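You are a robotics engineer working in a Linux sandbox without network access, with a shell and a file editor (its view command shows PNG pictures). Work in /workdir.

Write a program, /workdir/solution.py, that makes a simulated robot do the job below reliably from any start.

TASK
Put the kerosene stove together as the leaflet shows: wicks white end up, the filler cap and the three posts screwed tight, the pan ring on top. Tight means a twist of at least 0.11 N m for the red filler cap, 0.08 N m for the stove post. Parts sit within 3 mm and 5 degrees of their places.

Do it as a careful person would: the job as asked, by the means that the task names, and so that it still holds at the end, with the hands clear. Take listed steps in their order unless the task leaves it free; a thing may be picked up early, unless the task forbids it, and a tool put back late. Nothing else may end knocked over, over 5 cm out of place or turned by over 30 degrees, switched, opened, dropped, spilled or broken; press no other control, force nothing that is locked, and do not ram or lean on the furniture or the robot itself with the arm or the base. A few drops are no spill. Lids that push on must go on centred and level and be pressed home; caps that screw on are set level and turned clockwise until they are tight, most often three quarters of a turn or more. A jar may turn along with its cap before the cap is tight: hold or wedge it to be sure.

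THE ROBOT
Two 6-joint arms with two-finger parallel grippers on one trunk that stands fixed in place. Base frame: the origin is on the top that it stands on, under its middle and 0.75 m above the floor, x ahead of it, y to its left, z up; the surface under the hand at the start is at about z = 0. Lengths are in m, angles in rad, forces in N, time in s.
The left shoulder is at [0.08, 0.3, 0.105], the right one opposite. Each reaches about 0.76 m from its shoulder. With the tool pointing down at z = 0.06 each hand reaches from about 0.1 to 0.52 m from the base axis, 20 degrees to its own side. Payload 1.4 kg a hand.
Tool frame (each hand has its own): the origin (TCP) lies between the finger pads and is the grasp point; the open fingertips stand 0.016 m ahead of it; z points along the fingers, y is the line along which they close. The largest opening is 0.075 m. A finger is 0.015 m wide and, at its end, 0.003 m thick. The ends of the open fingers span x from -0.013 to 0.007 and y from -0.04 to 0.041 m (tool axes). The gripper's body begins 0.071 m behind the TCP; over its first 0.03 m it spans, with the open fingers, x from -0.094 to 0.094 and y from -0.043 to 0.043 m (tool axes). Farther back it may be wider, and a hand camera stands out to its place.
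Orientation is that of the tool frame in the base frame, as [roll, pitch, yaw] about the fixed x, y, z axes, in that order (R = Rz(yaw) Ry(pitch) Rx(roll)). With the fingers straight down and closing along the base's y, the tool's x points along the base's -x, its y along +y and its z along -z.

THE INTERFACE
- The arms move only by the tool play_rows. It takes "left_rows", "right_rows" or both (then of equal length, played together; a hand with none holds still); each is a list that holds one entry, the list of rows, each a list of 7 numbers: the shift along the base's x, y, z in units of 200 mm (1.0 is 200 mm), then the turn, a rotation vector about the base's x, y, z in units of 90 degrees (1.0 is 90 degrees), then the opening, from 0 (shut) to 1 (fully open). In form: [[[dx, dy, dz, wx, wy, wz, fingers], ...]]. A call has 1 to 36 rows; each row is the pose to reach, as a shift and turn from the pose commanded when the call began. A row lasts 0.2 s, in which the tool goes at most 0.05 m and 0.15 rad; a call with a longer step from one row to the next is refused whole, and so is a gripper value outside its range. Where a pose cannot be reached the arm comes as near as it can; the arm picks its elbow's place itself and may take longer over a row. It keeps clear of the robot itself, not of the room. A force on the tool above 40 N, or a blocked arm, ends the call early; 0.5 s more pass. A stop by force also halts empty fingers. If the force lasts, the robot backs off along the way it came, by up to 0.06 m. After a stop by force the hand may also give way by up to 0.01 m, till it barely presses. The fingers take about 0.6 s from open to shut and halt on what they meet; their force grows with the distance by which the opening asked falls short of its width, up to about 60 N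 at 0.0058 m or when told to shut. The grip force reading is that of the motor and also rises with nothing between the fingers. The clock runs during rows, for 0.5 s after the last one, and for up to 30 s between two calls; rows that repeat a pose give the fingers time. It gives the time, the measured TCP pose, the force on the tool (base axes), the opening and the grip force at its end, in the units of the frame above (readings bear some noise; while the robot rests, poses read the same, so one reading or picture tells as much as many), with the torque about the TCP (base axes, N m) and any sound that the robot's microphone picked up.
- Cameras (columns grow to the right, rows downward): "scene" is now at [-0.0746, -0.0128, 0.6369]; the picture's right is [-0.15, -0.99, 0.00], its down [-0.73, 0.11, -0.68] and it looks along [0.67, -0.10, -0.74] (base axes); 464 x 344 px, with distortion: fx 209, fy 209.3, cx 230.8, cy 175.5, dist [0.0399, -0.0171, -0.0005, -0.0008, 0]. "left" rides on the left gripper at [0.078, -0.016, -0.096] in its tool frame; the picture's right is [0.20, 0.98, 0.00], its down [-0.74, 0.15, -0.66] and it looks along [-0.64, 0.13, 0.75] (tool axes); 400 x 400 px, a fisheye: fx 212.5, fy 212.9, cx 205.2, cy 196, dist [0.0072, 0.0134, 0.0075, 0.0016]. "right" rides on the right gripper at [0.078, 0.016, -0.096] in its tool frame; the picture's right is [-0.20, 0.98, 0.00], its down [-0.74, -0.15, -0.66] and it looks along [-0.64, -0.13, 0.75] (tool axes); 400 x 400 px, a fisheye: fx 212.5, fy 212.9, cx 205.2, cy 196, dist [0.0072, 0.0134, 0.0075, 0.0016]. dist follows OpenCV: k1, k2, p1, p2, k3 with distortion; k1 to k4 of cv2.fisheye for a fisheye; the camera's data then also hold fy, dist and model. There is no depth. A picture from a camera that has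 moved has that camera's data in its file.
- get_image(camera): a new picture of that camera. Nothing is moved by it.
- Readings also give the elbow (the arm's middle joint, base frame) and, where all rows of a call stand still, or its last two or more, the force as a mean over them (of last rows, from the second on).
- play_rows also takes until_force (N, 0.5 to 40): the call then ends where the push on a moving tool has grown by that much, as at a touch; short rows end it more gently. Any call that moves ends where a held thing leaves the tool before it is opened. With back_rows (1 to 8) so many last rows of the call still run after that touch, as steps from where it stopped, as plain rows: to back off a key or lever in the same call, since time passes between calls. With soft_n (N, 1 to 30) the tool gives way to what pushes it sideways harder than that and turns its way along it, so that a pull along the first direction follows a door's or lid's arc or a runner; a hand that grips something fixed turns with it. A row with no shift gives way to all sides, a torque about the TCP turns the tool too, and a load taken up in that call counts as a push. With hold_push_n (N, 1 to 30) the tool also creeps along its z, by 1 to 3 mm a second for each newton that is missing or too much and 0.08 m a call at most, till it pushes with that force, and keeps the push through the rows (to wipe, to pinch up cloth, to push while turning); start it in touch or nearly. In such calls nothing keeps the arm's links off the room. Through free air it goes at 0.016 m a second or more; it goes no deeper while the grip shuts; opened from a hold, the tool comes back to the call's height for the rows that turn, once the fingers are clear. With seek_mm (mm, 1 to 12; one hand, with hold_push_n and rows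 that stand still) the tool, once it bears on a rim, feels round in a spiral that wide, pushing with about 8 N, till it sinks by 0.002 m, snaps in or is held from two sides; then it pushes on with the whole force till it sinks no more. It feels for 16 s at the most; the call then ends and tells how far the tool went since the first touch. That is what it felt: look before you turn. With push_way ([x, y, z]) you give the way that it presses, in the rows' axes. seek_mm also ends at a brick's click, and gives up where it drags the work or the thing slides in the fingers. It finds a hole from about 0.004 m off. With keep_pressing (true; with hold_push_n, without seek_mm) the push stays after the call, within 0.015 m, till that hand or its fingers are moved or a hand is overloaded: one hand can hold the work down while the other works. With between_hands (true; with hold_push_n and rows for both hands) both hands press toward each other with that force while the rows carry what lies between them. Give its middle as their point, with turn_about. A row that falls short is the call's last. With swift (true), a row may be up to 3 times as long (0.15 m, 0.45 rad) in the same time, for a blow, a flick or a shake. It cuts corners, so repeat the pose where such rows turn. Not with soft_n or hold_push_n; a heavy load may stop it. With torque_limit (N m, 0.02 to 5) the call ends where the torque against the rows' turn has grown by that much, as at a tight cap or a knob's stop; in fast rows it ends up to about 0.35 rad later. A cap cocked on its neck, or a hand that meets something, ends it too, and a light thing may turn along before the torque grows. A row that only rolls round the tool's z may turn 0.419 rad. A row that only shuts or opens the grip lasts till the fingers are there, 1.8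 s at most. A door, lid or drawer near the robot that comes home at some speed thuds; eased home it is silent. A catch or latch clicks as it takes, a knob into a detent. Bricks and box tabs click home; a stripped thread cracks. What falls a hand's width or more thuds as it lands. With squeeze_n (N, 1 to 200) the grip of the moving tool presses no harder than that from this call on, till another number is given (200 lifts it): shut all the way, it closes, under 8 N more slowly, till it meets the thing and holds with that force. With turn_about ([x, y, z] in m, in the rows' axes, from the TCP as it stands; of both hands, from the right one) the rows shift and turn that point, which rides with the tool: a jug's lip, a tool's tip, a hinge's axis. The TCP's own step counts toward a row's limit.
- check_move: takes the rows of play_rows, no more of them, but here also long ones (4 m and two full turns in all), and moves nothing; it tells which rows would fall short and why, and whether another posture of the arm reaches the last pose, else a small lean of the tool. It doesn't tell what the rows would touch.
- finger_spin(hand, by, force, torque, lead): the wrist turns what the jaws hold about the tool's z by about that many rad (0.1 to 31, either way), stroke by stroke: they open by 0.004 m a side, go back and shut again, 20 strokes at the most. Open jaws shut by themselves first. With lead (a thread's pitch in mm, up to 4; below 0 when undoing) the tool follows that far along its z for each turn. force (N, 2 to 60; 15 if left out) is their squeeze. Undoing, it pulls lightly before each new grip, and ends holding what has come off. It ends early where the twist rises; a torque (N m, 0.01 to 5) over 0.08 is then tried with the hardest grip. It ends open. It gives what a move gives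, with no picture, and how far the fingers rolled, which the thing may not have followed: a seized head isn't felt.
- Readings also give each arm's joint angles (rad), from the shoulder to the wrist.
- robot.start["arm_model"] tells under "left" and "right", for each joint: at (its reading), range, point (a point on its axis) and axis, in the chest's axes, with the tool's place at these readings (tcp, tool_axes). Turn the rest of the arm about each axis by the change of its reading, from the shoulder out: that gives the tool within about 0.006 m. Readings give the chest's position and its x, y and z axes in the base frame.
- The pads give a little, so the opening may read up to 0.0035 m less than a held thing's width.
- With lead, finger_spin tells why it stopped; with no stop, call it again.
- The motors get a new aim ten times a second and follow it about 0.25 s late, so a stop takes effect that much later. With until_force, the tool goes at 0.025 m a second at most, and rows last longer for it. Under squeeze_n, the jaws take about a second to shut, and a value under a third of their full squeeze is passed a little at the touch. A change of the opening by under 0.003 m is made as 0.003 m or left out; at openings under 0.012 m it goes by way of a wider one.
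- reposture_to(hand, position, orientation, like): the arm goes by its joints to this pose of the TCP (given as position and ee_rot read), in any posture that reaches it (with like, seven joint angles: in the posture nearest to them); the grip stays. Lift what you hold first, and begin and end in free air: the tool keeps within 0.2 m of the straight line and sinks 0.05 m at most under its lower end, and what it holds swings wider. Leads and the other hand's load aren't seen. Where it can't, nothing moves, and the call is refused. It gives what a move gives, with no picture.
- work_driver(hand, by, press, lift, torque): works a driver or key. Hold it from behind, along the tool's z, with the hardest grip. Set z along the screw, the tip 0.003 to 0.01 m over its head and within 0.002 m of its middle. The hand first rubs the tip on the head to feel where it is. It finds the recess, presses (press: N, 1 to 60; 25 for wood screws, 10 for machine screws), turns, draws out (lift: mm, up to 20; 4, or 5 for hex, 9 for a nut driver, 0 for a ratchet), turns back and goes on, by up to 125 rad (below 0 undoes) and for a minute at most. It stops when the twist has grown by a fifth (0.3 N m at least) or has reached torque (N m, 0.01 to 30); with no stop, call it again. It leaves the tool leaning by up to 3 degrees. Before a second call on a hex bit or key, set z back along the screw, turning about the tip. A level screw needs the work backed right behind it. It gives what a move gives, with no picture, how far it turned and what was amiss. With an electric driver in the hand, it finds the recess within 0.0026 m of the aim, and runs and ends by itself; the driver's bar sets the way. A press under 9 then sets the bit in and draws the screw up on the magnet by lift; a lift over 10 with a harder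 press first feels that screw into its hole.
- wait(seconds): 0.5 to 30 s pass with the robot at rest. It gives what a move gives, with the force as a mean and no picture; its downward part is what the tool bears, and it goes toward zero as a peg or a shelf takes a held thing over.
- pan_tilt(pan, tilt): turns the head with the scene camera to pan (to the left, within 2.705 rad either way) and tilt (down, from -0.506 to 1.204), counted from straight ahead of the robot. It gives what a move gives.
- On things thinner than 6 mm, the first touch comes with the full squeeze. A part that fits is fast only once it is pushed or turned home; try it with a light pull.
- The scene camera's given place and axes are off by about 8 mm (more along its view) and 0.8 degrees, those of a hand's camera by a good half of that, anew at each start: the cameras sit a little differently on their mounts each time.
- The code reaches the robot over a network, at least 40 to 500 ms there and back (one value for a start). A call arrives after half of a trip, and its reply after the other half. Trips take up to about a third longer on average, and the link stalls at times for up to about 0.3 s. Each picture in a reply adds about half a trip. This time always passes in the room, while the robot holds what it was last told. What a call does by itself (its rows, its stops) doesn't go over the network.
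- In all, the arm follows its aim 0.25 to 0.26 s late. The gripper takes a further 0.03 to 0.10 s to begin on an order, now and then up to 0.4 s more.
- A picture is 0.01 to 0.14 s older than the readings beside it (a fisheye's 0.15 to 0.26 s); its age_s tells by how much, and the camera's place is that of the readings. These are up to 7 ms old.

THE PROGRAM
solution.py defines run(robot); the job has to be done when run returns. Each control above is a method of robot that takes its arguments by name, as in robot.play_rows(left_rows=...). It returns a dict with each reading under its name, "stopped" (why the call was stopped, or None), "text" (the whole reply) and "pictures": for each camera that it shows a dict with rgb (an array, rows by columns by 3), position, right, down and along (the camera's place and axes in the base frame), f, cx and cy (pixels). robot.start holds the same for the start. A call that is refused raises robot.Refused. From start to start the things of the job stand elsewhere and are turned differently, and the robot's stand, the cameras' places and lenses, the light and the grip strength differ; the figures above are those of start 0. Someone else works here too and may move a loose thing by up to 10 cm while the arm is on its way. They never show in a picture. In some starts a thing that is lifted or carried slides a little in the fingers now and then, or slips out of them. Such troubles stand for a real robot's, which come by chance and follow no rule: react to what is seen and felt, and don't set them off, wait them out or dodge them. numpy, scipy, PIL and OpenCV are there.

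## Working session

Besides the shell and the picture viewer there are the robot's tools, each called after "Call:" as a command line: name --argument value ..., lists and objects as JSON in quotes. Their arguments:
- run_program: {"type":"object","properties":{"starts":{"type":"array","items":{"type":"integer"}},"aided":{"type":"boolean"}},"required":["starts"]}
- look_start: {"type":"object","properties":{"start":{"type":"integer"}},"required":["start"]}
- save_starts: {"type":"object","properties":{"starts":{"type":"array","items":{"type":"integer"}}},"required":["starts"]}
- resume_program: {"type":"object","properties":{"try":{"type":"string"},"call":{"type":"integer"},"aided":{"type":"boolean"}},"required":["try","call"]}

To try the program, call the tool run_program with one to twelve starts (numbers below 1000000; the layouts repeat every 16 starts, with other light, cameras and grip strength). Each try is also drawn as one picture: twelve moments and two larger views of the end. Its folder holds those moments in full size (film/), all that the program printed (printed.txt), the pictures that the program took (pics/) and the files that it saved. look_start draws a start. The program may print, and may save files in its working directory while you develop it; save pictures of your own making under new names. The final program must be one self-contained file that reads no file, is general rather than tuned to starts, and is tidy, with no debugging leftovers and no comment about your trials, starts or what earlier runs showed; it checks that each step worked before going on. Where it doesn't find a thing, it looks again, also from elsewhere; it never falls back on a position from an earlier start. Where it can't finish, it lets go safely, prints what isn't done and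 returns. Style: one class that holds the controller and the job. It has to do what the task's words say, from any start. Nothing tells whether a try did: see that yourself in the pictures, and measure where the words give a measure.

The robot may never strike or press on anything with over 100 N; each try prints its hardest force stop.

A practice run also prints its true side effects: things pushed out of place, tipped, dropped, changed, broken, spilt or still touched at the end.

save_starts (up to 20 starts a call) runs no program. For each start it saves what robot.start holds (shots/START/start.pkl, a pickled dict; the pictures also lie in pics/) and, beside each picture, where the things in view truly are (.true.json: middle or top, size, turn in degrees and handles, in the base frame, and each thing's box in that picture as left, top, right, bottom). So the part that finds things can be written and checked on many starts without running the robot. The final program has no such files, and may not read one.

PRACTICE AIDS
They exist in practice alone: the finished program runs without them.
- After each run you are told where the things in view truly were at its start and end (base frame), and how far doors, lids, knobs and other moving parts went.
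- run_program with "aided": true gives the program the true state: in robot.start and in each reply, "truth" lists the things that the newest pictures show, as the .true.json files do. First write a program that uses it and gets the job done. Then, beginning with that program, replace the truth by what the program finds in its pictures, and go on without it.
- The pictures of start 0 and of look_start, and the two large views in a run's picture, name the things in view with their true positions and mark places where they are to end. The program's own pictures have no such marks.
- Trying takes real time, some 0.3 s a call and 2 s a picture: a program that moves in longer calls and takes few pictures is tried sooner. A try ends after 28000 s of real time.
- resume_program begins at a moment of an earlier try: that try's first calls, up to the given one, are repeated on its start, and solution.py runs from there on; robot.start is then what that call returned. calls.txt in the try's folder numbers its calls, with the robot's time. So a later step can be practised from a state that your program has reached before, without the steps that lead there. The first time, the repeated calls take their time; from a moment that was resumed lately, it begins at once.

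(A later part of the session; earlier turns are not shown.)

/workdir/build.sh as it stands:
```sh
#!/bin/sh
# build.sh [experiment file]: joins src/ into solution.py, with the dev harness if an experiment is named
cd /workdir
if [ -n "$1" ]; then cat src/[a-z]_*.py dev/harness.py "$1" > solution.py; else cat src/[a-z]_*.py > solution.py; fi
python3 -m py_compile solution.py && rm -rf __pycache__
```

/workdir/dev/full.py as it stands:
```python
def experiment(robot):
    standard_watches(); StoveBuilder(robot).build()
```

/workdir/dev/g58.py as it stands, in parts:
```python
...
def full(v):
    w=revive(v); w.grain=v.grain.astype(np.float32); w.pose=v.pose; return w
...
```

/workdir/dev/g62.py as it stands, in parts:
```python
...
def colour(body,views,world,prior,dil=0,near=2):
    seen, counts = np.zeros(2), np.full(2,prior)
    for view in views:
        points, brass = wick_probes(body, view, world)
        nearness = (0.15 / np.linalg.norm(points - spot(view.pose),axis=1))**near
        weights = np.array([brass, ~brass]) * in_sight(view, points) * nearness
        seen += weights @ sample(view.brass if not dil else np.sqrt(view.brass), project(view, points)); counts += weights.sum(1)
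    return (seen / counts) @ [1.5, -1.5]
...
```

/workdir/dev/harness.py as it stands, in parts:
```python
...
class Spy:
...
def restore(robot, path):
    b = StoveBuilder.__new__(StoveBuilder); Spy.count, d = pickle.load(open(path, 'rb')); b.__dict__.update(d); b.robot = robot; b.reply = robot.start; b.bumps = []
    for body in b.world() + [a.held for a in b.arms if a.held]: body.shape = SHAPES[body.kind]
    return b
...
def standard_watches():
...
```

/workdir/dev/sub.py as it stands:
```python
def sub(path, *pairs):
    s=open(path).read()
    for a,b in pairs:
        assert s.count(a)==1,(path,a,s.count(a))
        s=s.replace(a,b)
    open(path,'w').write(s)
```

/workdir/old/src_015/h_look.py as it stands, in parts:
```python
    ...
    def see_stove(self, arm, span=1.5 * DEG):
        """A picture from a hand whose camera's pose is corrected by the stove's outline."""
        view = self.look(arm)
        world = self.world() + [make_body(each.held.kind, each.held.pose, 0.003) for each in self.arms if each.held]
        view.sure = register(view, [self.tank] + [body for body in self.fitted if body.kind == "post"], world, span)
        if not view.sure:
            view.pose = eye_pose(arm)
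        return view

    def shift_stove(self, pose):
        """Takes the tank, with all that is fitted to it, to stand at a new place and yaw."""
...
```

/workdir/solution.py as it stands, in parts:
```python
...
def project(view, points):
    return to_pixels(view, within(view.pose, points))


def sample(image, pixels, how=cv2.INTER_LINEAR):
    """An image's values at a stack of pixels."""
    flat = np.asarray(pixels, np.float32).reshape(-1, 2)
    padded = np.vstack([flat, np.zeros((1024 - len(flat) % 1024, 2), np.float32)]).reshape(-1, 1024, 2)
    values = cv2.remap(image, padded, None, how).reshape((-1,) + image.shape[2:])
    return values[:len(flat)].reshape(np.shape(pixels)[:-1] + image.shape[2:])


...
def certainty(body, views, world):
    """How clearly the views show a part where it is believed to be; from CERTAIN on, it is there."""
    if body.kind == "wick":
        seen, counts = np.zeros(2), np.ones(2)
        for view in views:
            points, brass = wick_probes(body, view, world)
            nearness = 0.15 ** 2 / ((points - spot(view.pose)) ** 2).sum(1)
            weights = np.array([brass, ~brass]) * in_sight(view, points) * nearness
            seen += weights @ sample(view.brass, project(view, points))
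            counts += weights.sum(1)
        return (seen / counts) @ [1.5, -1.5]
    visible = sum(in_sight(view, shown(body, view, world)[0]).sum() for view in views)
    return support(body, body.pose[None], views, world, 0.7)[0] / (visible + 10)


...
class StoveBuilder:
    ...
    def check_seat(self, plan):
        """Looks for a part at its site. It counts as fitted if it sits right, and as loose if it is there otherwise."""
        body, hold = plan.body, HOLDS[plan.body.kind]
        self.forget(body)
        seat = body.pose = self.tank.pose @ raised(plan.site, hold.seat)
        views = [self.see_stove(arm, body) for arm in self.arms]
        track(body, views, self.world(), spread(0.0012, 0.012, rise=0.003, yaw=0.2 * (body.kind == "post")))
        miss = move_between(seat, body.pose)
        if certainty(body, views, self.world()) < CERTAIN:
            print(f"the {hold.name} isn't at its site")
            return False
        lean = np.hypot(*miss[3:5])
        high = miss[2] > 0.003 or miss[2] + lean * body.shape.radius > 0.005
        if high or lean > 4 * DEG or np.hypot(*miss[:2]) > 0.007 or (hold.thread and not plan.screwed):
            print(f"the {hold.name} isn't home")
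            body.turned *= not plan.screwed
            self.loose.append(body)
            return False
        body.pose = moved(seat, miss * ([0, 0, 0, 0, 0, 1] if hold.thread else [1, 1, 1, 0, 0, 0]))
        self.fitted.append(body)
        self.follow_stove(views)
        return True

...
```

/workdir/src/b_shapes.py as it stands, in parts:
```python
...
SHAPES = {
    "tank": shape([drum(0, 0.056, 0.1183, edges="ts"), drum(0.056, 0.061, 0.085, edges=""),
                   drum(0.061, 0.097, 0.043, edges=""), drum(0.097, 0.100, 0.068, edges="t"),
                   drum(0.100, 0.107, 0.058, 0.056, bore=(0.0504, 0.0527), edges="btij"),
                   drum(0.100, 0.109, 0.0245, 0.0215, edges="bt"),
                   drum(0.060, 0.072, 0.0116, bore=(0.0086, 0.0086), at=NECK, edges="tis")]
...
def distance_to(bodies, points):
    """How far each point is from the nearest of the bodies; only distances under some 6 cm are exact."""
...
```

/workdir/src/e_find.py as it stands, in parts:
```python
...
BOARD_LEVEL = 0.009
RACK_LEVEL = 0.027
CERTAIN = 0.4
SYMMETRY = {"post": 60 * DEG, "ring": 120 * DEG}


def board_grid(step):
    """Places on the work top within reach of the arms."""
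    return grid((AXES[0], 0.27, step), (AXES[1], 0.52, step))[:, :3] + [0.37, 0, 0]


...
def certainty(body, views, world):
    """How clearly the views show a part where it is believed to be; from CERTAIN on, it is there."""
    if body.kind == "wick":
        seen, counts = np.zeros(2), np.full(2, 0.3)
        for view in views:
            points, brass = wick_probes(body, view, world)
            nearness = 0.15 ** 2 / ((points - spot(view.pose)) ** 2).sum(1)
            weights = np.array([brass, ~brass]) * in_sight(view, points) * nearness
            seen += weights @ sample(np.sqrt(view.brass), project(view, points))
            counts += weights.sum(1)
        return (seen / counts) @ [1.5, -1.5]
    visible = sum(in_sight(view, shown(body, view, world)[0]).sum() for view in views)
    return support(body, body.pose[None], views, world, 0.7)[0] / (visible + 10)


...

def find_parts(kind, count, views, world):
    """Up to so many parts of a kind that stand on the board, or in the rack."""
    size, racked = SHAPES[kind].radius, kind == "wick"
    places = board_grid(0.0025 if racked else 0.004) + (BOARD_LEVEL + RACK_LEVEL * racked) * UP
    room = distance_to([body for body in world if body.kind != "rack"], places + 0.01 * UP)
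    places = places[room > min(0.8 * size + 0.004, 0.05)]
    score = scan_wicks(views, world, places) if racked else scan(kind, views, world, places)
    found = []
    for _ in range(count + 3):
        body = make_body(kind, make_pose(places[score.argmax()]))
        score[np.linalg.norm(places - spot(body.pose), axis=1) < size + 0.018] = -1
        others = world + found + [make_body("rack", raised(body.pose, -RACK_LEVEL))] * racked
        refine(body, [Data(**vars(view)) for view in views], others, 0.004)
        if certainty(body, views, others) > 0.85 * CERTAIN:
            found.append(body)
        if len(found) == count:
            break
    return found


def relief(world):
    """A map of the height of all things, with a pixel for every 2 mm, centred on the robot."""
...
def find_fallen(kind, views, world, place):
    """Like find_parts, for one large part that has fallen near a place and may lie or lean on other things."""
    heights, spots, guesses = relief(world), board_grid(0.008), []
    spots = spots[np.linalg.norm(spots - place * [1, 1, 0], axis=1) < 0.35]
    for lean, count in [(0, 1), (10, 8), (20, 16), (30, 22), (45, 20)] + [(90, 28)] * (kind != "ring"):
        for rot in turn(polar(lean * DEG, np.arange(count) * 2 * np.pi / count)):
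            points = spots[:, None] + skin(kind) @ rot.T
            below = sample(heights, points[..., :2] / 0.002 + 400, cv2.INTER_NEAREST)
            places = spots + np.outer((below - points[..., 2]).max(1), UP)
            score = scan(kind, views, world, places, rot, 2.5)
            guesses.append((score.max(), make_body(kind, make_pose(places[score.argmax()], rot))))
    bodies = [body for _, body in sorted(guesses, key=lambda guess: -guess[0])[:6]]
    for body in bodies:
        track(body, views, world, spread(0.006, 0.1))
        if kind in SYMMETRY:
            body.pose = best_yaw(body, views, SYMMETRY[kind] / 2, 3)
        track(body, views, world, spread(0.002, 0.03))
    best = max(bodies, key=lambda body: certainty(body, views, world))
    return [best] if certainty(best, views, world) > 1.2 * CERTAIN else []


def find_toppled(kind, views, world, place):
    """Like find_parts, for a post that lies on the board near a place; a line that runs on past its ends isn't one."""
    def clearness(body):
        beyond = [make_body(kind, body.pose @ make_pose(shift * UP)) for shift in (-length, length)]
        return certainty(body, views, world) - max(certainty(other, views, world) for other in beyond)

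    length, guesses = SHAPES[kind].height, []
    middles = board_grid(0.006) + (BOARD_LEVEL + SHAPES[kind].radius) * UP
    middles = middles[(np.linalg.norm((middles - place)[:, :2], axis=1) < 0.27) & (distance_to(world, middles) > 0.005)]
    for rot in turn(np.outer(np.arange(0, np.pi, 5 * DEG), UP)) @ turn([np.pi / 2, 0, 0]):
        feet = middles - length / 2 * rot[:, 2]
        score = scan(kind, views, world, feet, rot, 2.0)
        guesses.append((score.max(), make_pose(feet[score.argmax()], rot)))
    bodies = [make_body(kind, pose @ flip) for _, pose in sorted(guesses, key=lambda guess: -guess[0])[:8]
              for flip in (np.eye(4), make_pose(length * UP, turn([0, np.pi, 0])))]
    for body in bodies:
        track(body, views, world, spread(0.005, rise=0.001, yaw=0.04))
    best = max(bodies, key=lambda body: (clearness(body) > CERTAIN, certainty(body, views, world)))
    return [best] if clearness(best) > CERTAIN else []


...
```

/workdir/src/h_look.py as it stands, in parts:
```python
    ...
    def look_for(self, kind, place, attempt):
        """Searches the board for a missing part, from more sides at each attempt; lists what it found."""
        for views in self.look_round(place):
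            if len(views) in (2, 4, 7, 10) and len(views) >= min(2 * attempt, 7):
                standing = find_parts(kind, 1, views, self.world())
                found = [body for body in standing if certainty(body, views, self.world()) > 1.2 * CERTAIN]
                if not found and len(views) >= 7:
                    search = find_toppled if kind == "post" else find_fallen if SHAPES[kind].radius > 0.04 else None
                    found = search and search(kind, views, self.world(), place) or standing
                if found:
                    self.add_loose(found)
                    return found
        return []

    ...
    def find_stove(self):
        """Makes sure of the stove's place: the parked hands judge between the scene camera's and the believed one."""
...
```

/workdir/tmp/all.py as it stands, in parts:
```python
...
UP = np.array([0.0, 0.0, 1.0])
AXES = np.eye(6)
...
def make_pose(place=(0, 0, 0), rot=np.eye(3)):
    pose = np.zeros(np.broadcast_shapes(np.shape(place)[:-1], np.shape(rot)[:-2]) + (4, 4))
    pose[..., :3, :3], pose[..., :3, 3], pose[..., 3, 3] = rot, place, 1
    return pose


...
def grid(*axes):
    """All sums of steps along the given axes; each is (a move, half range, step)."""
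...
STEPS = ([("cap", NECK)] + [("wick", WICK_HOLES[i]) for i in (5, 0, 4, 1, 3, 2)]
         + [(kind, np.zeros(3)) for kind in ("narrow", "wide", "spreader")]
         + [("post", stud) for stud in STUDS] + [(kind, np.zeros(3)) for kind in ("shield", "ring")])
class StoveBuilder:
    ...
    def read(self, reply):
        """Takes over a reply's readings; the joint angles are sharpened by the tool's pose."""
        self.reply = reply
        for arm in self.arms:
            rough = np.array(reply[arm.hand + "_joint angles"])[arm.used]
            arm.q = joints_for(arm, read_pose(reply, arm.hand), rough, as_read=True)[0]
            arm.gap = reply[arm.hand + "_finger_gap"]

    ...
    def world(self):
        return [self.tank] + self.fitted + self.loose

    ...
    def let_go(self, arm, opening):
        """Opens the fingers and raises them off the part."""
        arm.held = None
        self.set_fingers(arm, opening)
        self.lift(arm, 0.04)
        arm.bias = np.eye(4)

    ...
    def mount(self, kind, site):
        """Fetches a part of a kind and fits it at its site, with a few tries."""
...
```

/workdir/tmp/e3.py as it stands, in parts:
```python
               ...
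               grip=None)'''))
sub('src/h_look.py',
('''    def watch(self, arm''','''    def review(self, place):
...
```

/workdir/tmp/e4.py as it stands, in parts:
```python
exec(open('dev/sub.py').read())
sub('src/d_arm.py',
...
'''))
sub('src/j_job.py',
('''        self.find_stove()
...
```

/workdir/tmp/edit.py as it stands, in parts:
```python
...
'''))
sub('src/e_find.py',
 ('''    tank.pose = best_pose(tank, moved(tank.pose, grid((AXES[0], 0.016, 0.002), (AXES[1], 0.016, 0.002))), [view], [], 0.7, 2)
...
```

```bash
cd /workdir && python3 - <<'EOF'
exec(open('dev/sub.py').read())
sub('src/e_find.py',
("""def find_parts(kind, count, views, world):
    \"\"\"Up to so many parts of a kind that stand on the board, or in the rack.\"\"\"
    size, racked = SHAPES[kind].radius, kind == "wick"
    places = board_grid(0.0025 if racked else 0.004) + (BOARD_LEVEL + RACK_LEVEL * racked) * UP
""","""def find_parts(kind, count, views, world, place=None):
    \"\"\"Up to so many parts of a kind that stand on the board or in the rack, near a place if one is given.\"\"\"
    size, racked = SHAPES[kind].radius, kind == "wick"
    places = board_grid(0.0025 if racked else 0.004, place) + (BOARD_LEVEL + RACK_LEVEL * racked) * UP
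"""),
("""def board_grid(step):
    \"\"\"Places on the work top within reach of the arms.\"\"\"
    return grid((AXES[0], 0.27, step), (AXES[1], 0.52, step))[:, :3] + [0.37, 0, 0]
""","""def board_grid(step, place=None, span=0.27):
    \"\"\"Places on the work top within reach of the arms, or those of them that are near a place.\"\"\"
    places = grid((AXES[0], 0.27, step), (AXES[1], 0.52, step))[:, :3] + [0.37, 0, 0]
    return places if place is None else places[np.linalg.norm((places - place)[:, :2], axis=1) < span]
"""),
("""    heights, spots, guesses = relief(world), board_grid(0.008), []
    spots = spots[np.linalg.norm(spots - place * [1, 1, 0], axis=1) < 0.35]
""","""    heights, spots, guesses = relief(world), board_grid(0.008, place, 0.35), []
"""),
("""    middles = board_grid(0.006) + (BOARD_LEVEL + SHAPES[kind].radius) * UP
    middles = middles[(np.linalg.norm((middles - place)[:, :2], axis=1) < 0.27) & (distance_to(world, middles) > 0.005)]
""","""    middles = board_grid(0.006, place) + (BOARD_LEVEL + SHAPES[kind].radius) * UP
    middles = middles[distance_to(world, middles) > 0.005]
"""))
sub('src/h_look.py',
("""                standing = find_parts(kind, 1, views, self.world())
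                found = [body for body in standing if certainty(body, views, self.world()) > 1.2 * CERTAIN]
                if not found and len(views) >= 7:
                    search = find_toppled if kind == "post" else find_fallen if SHAPES[kind].radius > 0.04 else None
                    found = search and search(kind, views, self.world(), place) or standing
""","""                world = self.world()
                standing = find_parts(kind, 1, views, world, place)
                found = [body for body in standing if certainty(body, views, world) > 1.25 * CERTAIN]
                if not found and len(views) >= 7:
                    search = find_toppled if kind == "post" else find_fallen if SHAPES[kind].radius > 0.04 else None
                    found = search and search(kind, views, world, place) or find_parts(kind, 1, views, world)
"""))
EOF
grep -n "def restore" -A14 dev/harness.py | cut -c1-220; sed -n 450,470p runs/029_start136/calls.txt | cut -c1-120
cat > dev/g70.py <<'EOF'
# g70.py RUN...: the certainty of what each look_for found, from the views it had
exec(open('/workdir/dev/w.py').read())
import re
for run in sys.argv[1:]:
    T=open(f'/workdir/runs/{run}/log.txt').read().split('\n')
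    for i,l in enumerate(T):
        m=re.match(r"\[(\d+)\] look_for calls (\d+) cpu \S+ \[\('(\w+)', array\(\[([^\]]*)\]",l)
        if m and m[3]!='wick':
            nxt=[x for x in T[i:i+9] if 'picked' in x]; print(run[-3:],m[1],m[2],m[3],' '.join(m[4].split()),'->',nxt[0][5:24] if nxt else '')
EOF
python3 dev/g70.py $(ls runs | grep "^02[679]" | grep -v "101\|117\|136\|127")
```

```text
27:def restore(robot, path):
28-    b = StoveBuilder.__new__(StoveBuilder); Spy.count, d = pickle.load(open(path, 'rb')); b.__dict__.update(d); b.robot = robot; b.reply = robot.start; b.bumps = []
29-    for body in b.world() + [a.held for a in b.arms if a.held]: body.shape = SHAPES[body.kind]
30-    return b
31-def watch(name, after=None):
32-    f = getattr(StoveBuilder, name)
33-    def g(self, *a, **k):
34-        n, t = Spy.count, time.process_time(); r = f(self, *a, **k)
35-        say(name, 'calls', Spy.count - n, 'cpu %.1f' % (time.process_time() - t), after(self, r, *a, **k) if after else ''); return r
36-    setattr(StoveBuilder, name, g)
37-def mm(m): return (np.r_[m[:3] * 1000, m[3:] / DEG]).round(1)
38-def run(robot):
39-    spy = Spy(robot); t = time.time(); pickle.dump(robot.start, open('log.pkl', 'wb'))
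40-    try: experiment(spy)
41-    except Exception: say(traceback.format_exc()); print(traceback.format_exc()[-600:])
450 1227.8 s get_image
451 1228.5 s get_image
452 1235.2 s play_rows
453 1235.4 s get_image
454 1239.0 s play_rows
455 1241.2 s play_rows
456 1244.0 s play_rows
457 1245.4 s play_rows
458 1248.3 s play_rows
459 1253.0 s play_rows
460 1257.0 s play_rows
461 1257.2 s get_image
462 1257.7 s get_image
463 1258.4 s get_image
464 1259.0 s get_image
465 1259.7 s get_image
466 1263.6 s play_rows
467 1263.9 s get_image
468 1268.0 s play_rows
469 1268.3 s get_image
470 1274.9 s play_rows
100 528 4 ring 115.3, -272.8, -0. , -0. , -0. , 1.9 ->  picked cert 0.64 [
100 546 8 ring 109.8, -272.8, -0. , -0. , -0. , 2. ->  picked cert 0.63 [
105 714 4 ring 118. , -272.4, -0. , -0. , -0. , -0.8 ->  picked cert 0.63 [
108 257 4 narrow -5.9, -223.4, -0. , -0. , -0. , 1.5 ->  picked cert 0.76 [
109 637 4 shield 47.9, 246.1, -0. , 0. , 0. , 0.4 ->  picked cert 0.80 [
112 619 4 ring 194.7, -220. , -0. , -0. , 0. , 39.4 ->  picked cert 0.64 [
112 637 8 ring 190.7, -218.5, -0. , 0. , -0. , 39.3 ->  picked cert 0.63 [
113 339 4 spreader -71.3, -247.2, -0. , 0. , -0. , -0. ->  picked cert 0.62 [
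115 284 4 narrow -8.2, -207.6, -0. , -0. , -0. , 0.5 ->  picked cert 0.72 [
116 276 4 narrow -58.9, -248.2, -0. , -0. , -0. , 1.8 ->  picked cert 0.64 [
116 543 4 shield 22.7, 242. , -0. , 0. , 0. , 3.1 ->  picked cert 0.79 [
119 38 4 cap 104.3, 140.4, -0. , -0. , -0. , 0.1 -> picked cert 0.69 [1
128 542 4 shield 45.5, 243.4, -0. , 0. , -0. , 1.3 ->  picked cert 0.74 [
```

```bash
cd /workdir && cat > dev/lying.py <<'EOF'
def experiment(robot):
    standard_watches()
    b = restore(robot, '/workdir/runs/029_start136/cp_step12.pkl'); Spy.count = 456
    for x in b.world(): x.origin = None
    b.read(robot.start); arm = b.arms[1]; arm.aim = arm.q; arm.opening = arm.ordered = 0.0
    b.loose = [x for x in b.loose if x.kind != 'post']
    b.let_go(arm, 0.028); b.find_stove()
    kind, place = STEPS[12]; b.mount(kind, make_pose(place * [1, 1, 0]))
EOF
./build.sh dev/lying.py
```

```text
(no output)
```

Call:
resume_program --try "029_start136" --call 456

```text
start 136: the program ran to its end; ended at 1650 s after 114 calls; force stops 0; side effects: none; picture: runs/030_start136/film.png
truly, at the start (base frame, m): stove tank middle [0.32, -0.05, 0.064], turned -90.0 degrees; wick tube middle [0.26, 0.12, 0.066], turned -90.0 degrees; wick tube middle [0.26, 0.162, 0.066], turned -90.0 degrees; wick tube middle [0.26, 0.33, 0.066], turned -90.0 degrees; wick tube middle [0.26, 0.204, 0.066], turned -90.0 degrees; wick tube middle [0.26, 0.246, 0.066], turned -90.0 degrees; wide pierced sleeve middle [0.27, -0.405, 0.052], turned 0.0 degrees; wick tube middle [0.26, 0.288, 0.066], turned -90.0 degrees; narrow pierced sleeve middle [0.255, -0.295, 0.052], turned 0.0 degrees; black pan ring middle [0.44, -0.325, 0.02], turned -90.0 degrees; heat shield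 middle [0.384, 0.27, 0.056], turned 0.0 degrees; flame spreader middle [0.23, -0.215, 0.022], turned 0.0 degrees; red filler cap middle [0.365, 0.135, 0.017], turned 0.0 degrees; stove post middle [0.487, 0.03, 0.085], turned -90.0 degrees; stove post middle [0.487, -0.05, 0.085], turned -90.0 degrees; stove post middle [0.487, -0.13, 0.085], turned -90.0 degrees
truly, at the end (base frame, m): stove tank middle [0.321, -0.051, 0.064], turned -90.0 degrees; wide pierced sleeve middle [0.32, -0.049, 0.152], turned 73.0 degrees; narrow pierced sleeve middle [0.321, -0.05, 0.152], turned 58.0 degrees; black pan ring middle [0.44, -0.325, 0.02], turned -90.0 degrees; heat shield middle [0.384, 0.27, 0.056], turned 0.0 degrees; flame spreader middle [0.321, -0.05, 0.2], turned 38.0 degrees; red filler cap middle [0.224, -0.05, 0.077], turned -35.0 degrees; stove post middle [0.276, 0.027, 0.149], turned -82.0 degrees; stove post middle [0.507, 0.033, 0.016], turned -21.0 degrees; stove post middle [0.411, -0.052, 0.149], turned -121.0 degrees; kerosene stove board middle [0.465, -0.05, 0.029], turned -90.0 degrees; kerosene stove leaflet middle [0.646, -0.056, 0.142], turned -90.0 degrees
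no hand can get at the post
no hand can get at the post
no hand can get at the post
no hand can get at the post
no hand can get at the post
no hand can get at the post
no hand can get at the post
   try: experiment(spy)
         ~~~~~~~~~~^^^^^
  File "solution.py", line 1711, in experiment
    kind, place = STEPS[12]; b.mount(kind, make_pose(place * [1, 1, 0]))
                             ~~~~~~~^^^^^^^^^^^^^^^^^^^^^^^^^^^^^^^^^^^^
  File "solution.py", line 1702, in mount
    def mount(b, kind, site): checkpoint(b, 'step%d' % len(b.fitted)); m(b, kind, site)
                                                                       ~^^^^^^^^^^^^^^^
  File "solution.py", line 1564, in mount
    raise RuntimeError(f"the {hold.name} can't be fitted")
RuntimeError: the post can't be fitted

calls 570 pics 54 real 973 cpu 397 MB 448
```

```bash
cd /workdir; ./build.sh; grep "look_for\|find_stove" runs/030_start136/log.txt | cut -c1-170; ps aux --sort=-%cpu | head -4 | cut -c1-160
```

```text
[465] find_stove calls 7 cpu 1.8 (array([312.6, -55.4,   9. ,   0. ,   0. ,  -1.4]), 'reg 206/282 322/407 202/280 324/408')
[480] look_for calls 15 cpu 57.7 [('post', array([-34.8, 145.9,   3.8,  86.5, -29.4, -29.4]))]
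[495] look_for calls 15 cpu 52.3 [('post', array([-39.4, 143.6,   2.3,  86.8, -27.9, -27.9]))]
[510] look_for calls 15 cpu 56.4 [('post', array([-37.5, 148.1,   4.2,  86.8, -28.2, -28.2]))]
[525] look_for calls 15 cpu 53.9 [('post', array([-39.8, 141.4,   3.8,  86.7, -28.3, -28.3]))]
[540] look_for calls 15 cpu 53.8 [('post', array([-42.2, 139.9,   2.1,  86.9, -27.6, -27.6]))]
[555] look_for calls 15 cpu 53.9 [('post', array([-41. , 141.4,   4.1,  86.8, -28. , -28. ]))]
[570] look_for calls 15 cpu 54.2 [('post', array([-40.2, 144.6,   3.8,  86.9, -27.8, -27.8]))]
USER       PID %CPU %MEM    VSZ   RSS TTY      STAT START   TIME COMMAND
root     14134  0.6  0.0      0     0 ?        I    01:50   2:11 [kdamond.0]
root         1  0.3  0.3  67372 14648 ?        S<Ll Dec26   4:57 /process_api --firecracker-init --addr 0.0.0.0:2024 --max-ws-buffer-size 32768 --block-local-co
```

```bash
cd /workdir && cp -r src old/src_lying && cp old/src_029/*.py src/ && python3 - <<'EOF'
exec(open('dev/sub.py').read())
sub('src/e_find.py',
("seen, counts = np.zeros(2), np.ones(2)","seen, counts = np.zeros(2), np.full(2, 0.3)"),
("seen += weights @ sample(view.brass, project(view, points))","seen += weights @ sample(np.sqrt(view.brass), project(view, points))"),
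("CERTAIN = 0.4\n","# The certainties from which a part is surely there, and from which it is likely to be there.\nCERTAIN = 0.4\nLIKELY = 0.34\n"),
("> 0.85 * CERTAIN:","> LIKELY:"),
("is believed to be; from CERTAIN on, it is there.","is believed to be: by its outline, and a wick by its colour."))
sub('src/j_job.py',
("if certainty(body, views, self.world()) < CERTAIN:\n            print","if certainty(body, views, self.world()) < LIKELY:\n            print"))
EOF
awk 'length>120' src/*.py; diff -r old/src_029 src
./build.sh dev/full.py && python3 dev/t_fake.py 1 2>&1 | tail -4 | cut -c1-120; ./build.sh; cp solution.py old/clean_031.py; python3 -m pyflakes solution.py 2>&1 | head -5; grep -n "open(\|pickle\|truth\|/workdir" solution.py; sed -n 1,32p solution.py; wc -l solution.py; grep -n "^ *#" solution.py | cut -c1-150
```

```text
diff -r old/src_029/e_find.py src/e_find.py
6a7
> # The certainties from which a part is surely there, and from which it is likely to be there.
7a9
> LIKELY = 0.34
94c96
<     """How clearly the views show a part where it is believed to be; from CERTAIN on, it is there."""
---
>     """How clearly the views show a part where it is believed to be: by its outline, and a wick by its colour."""
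96c98
<         seen, counts = np.zeros(2), np.ones(2)
---
>         seen, counts = np.zeros(2), np.full(2, 0.3)
101c103
<             seen += weights @ sample(view.brass, project(view, points))
---
>             seen += weights @ sample(np.sqrt(view.brass), project(view, points))
129c131
<         if certainty(body, views, others) > 0.85 * CERTAIN:
---
>         if certainty(body, views, others) > LIKELY:
diff -r old/src_029/j_job.py src/j_job.py
23c23
<         if certainty(body, views, self.world()) < CERTAIN:
---
>         if certainty(body, views, self.world()) < LIKELY:
The stove is assembled.
calls 482 pics 151 real 53 cpu 60 MB 292
rows 4464
{'fore-fore': (223, 134), 'fore-wr': (182, 140), 'fore-hand': (170, 140), 'fing-fore': (181, 473), 'wr-wr': (172, 119), 
python3.13: No module named pyflakes
"""Assembles the kerosene stove in the leaflet's order, guided by outlines matched in the cameras' pictures."""
from itertools import islice
from types import SimpleNamespace as Data

import cv2
import numpy as np
from scipy.linalg import block_diag
from scipy.optimize import least_squares
from scipy.spatial.distance import cdist
from scipy.spatial.transform import Rotation

DEG = np.pi / 180
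UP = np.array([0.0, 0.0, 1.0])
AXES = np.eye(6)


# Poses are 4 x 4 matrices. A move is a shift followed by a rotation vector, both in the base's axes.

def unit(v):
    return v / (np.linalg.norm(v, axis=-1, keepdims=True) + 1e-12)


def polar(radius, angle, z=0.0):
    """Points given by their distance from the z axis, their angle round it and their height."""
    return np.stack(np.broadcast_arrays(radius * np.cos(angle), radius * np.sin(angle), z), -1)


def turn(rotvec):
    """The rotation matrices of a stack of rotation vectors."""
    rotvec = np.array(rotvec, float)
    return Rotation.from_rotvec(rotvec.reshape(-1, 3)).as_matrix().reshape(rotvec.shape + (3,))

1569 solution.py
17:# Poses are 4 x 4 matrices. A move is a shift followed by a rotation vector, both in the base's axes.
102:# Pictures
171:# The parts. Each frame has its origin under the middle of the part and its z along the part's axis.
256:# Matching outlines to pictures
450:# The arms. Joint angles are always as read; true_chain() tells where they really put the arm.
457:# A tool that ends farther than this from its goal has met something.
459:# An arm's errors: the joints' offsets, their sag for each metre of lever, the camera's seat and the base's seat.
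463:# A finger's cross-sections in the tool frame: z, x of the front and back edges, y of the inner and outer faces.
468:# The rest of the left hand as balls (x, y, z, radius); the right one is its mirror image.
605:# Finding things
609:# The certainties from which a part is surely there, and from which it is likely to be there.
784:# Where the hands look from at first: degrees aside of the tank, then the rest of StoveBuilder.posture's arguments.
787:# Where they look from for a missing thing: degrees outward of straight ahead, reach, height and pitch.
790:# The point between the fingertips that holds things, in the tool frame.
792:# In N m: the rise of the twist that ends a stroke, and the twist from which a cap or post surely is tight.
832:# The leaflet's steps: each part and its place on the tank.
851:    # Moving the arms
970:    # Keeping clear
1057:    # Looking
1247:    # Handling parts
1443:    # The job
```

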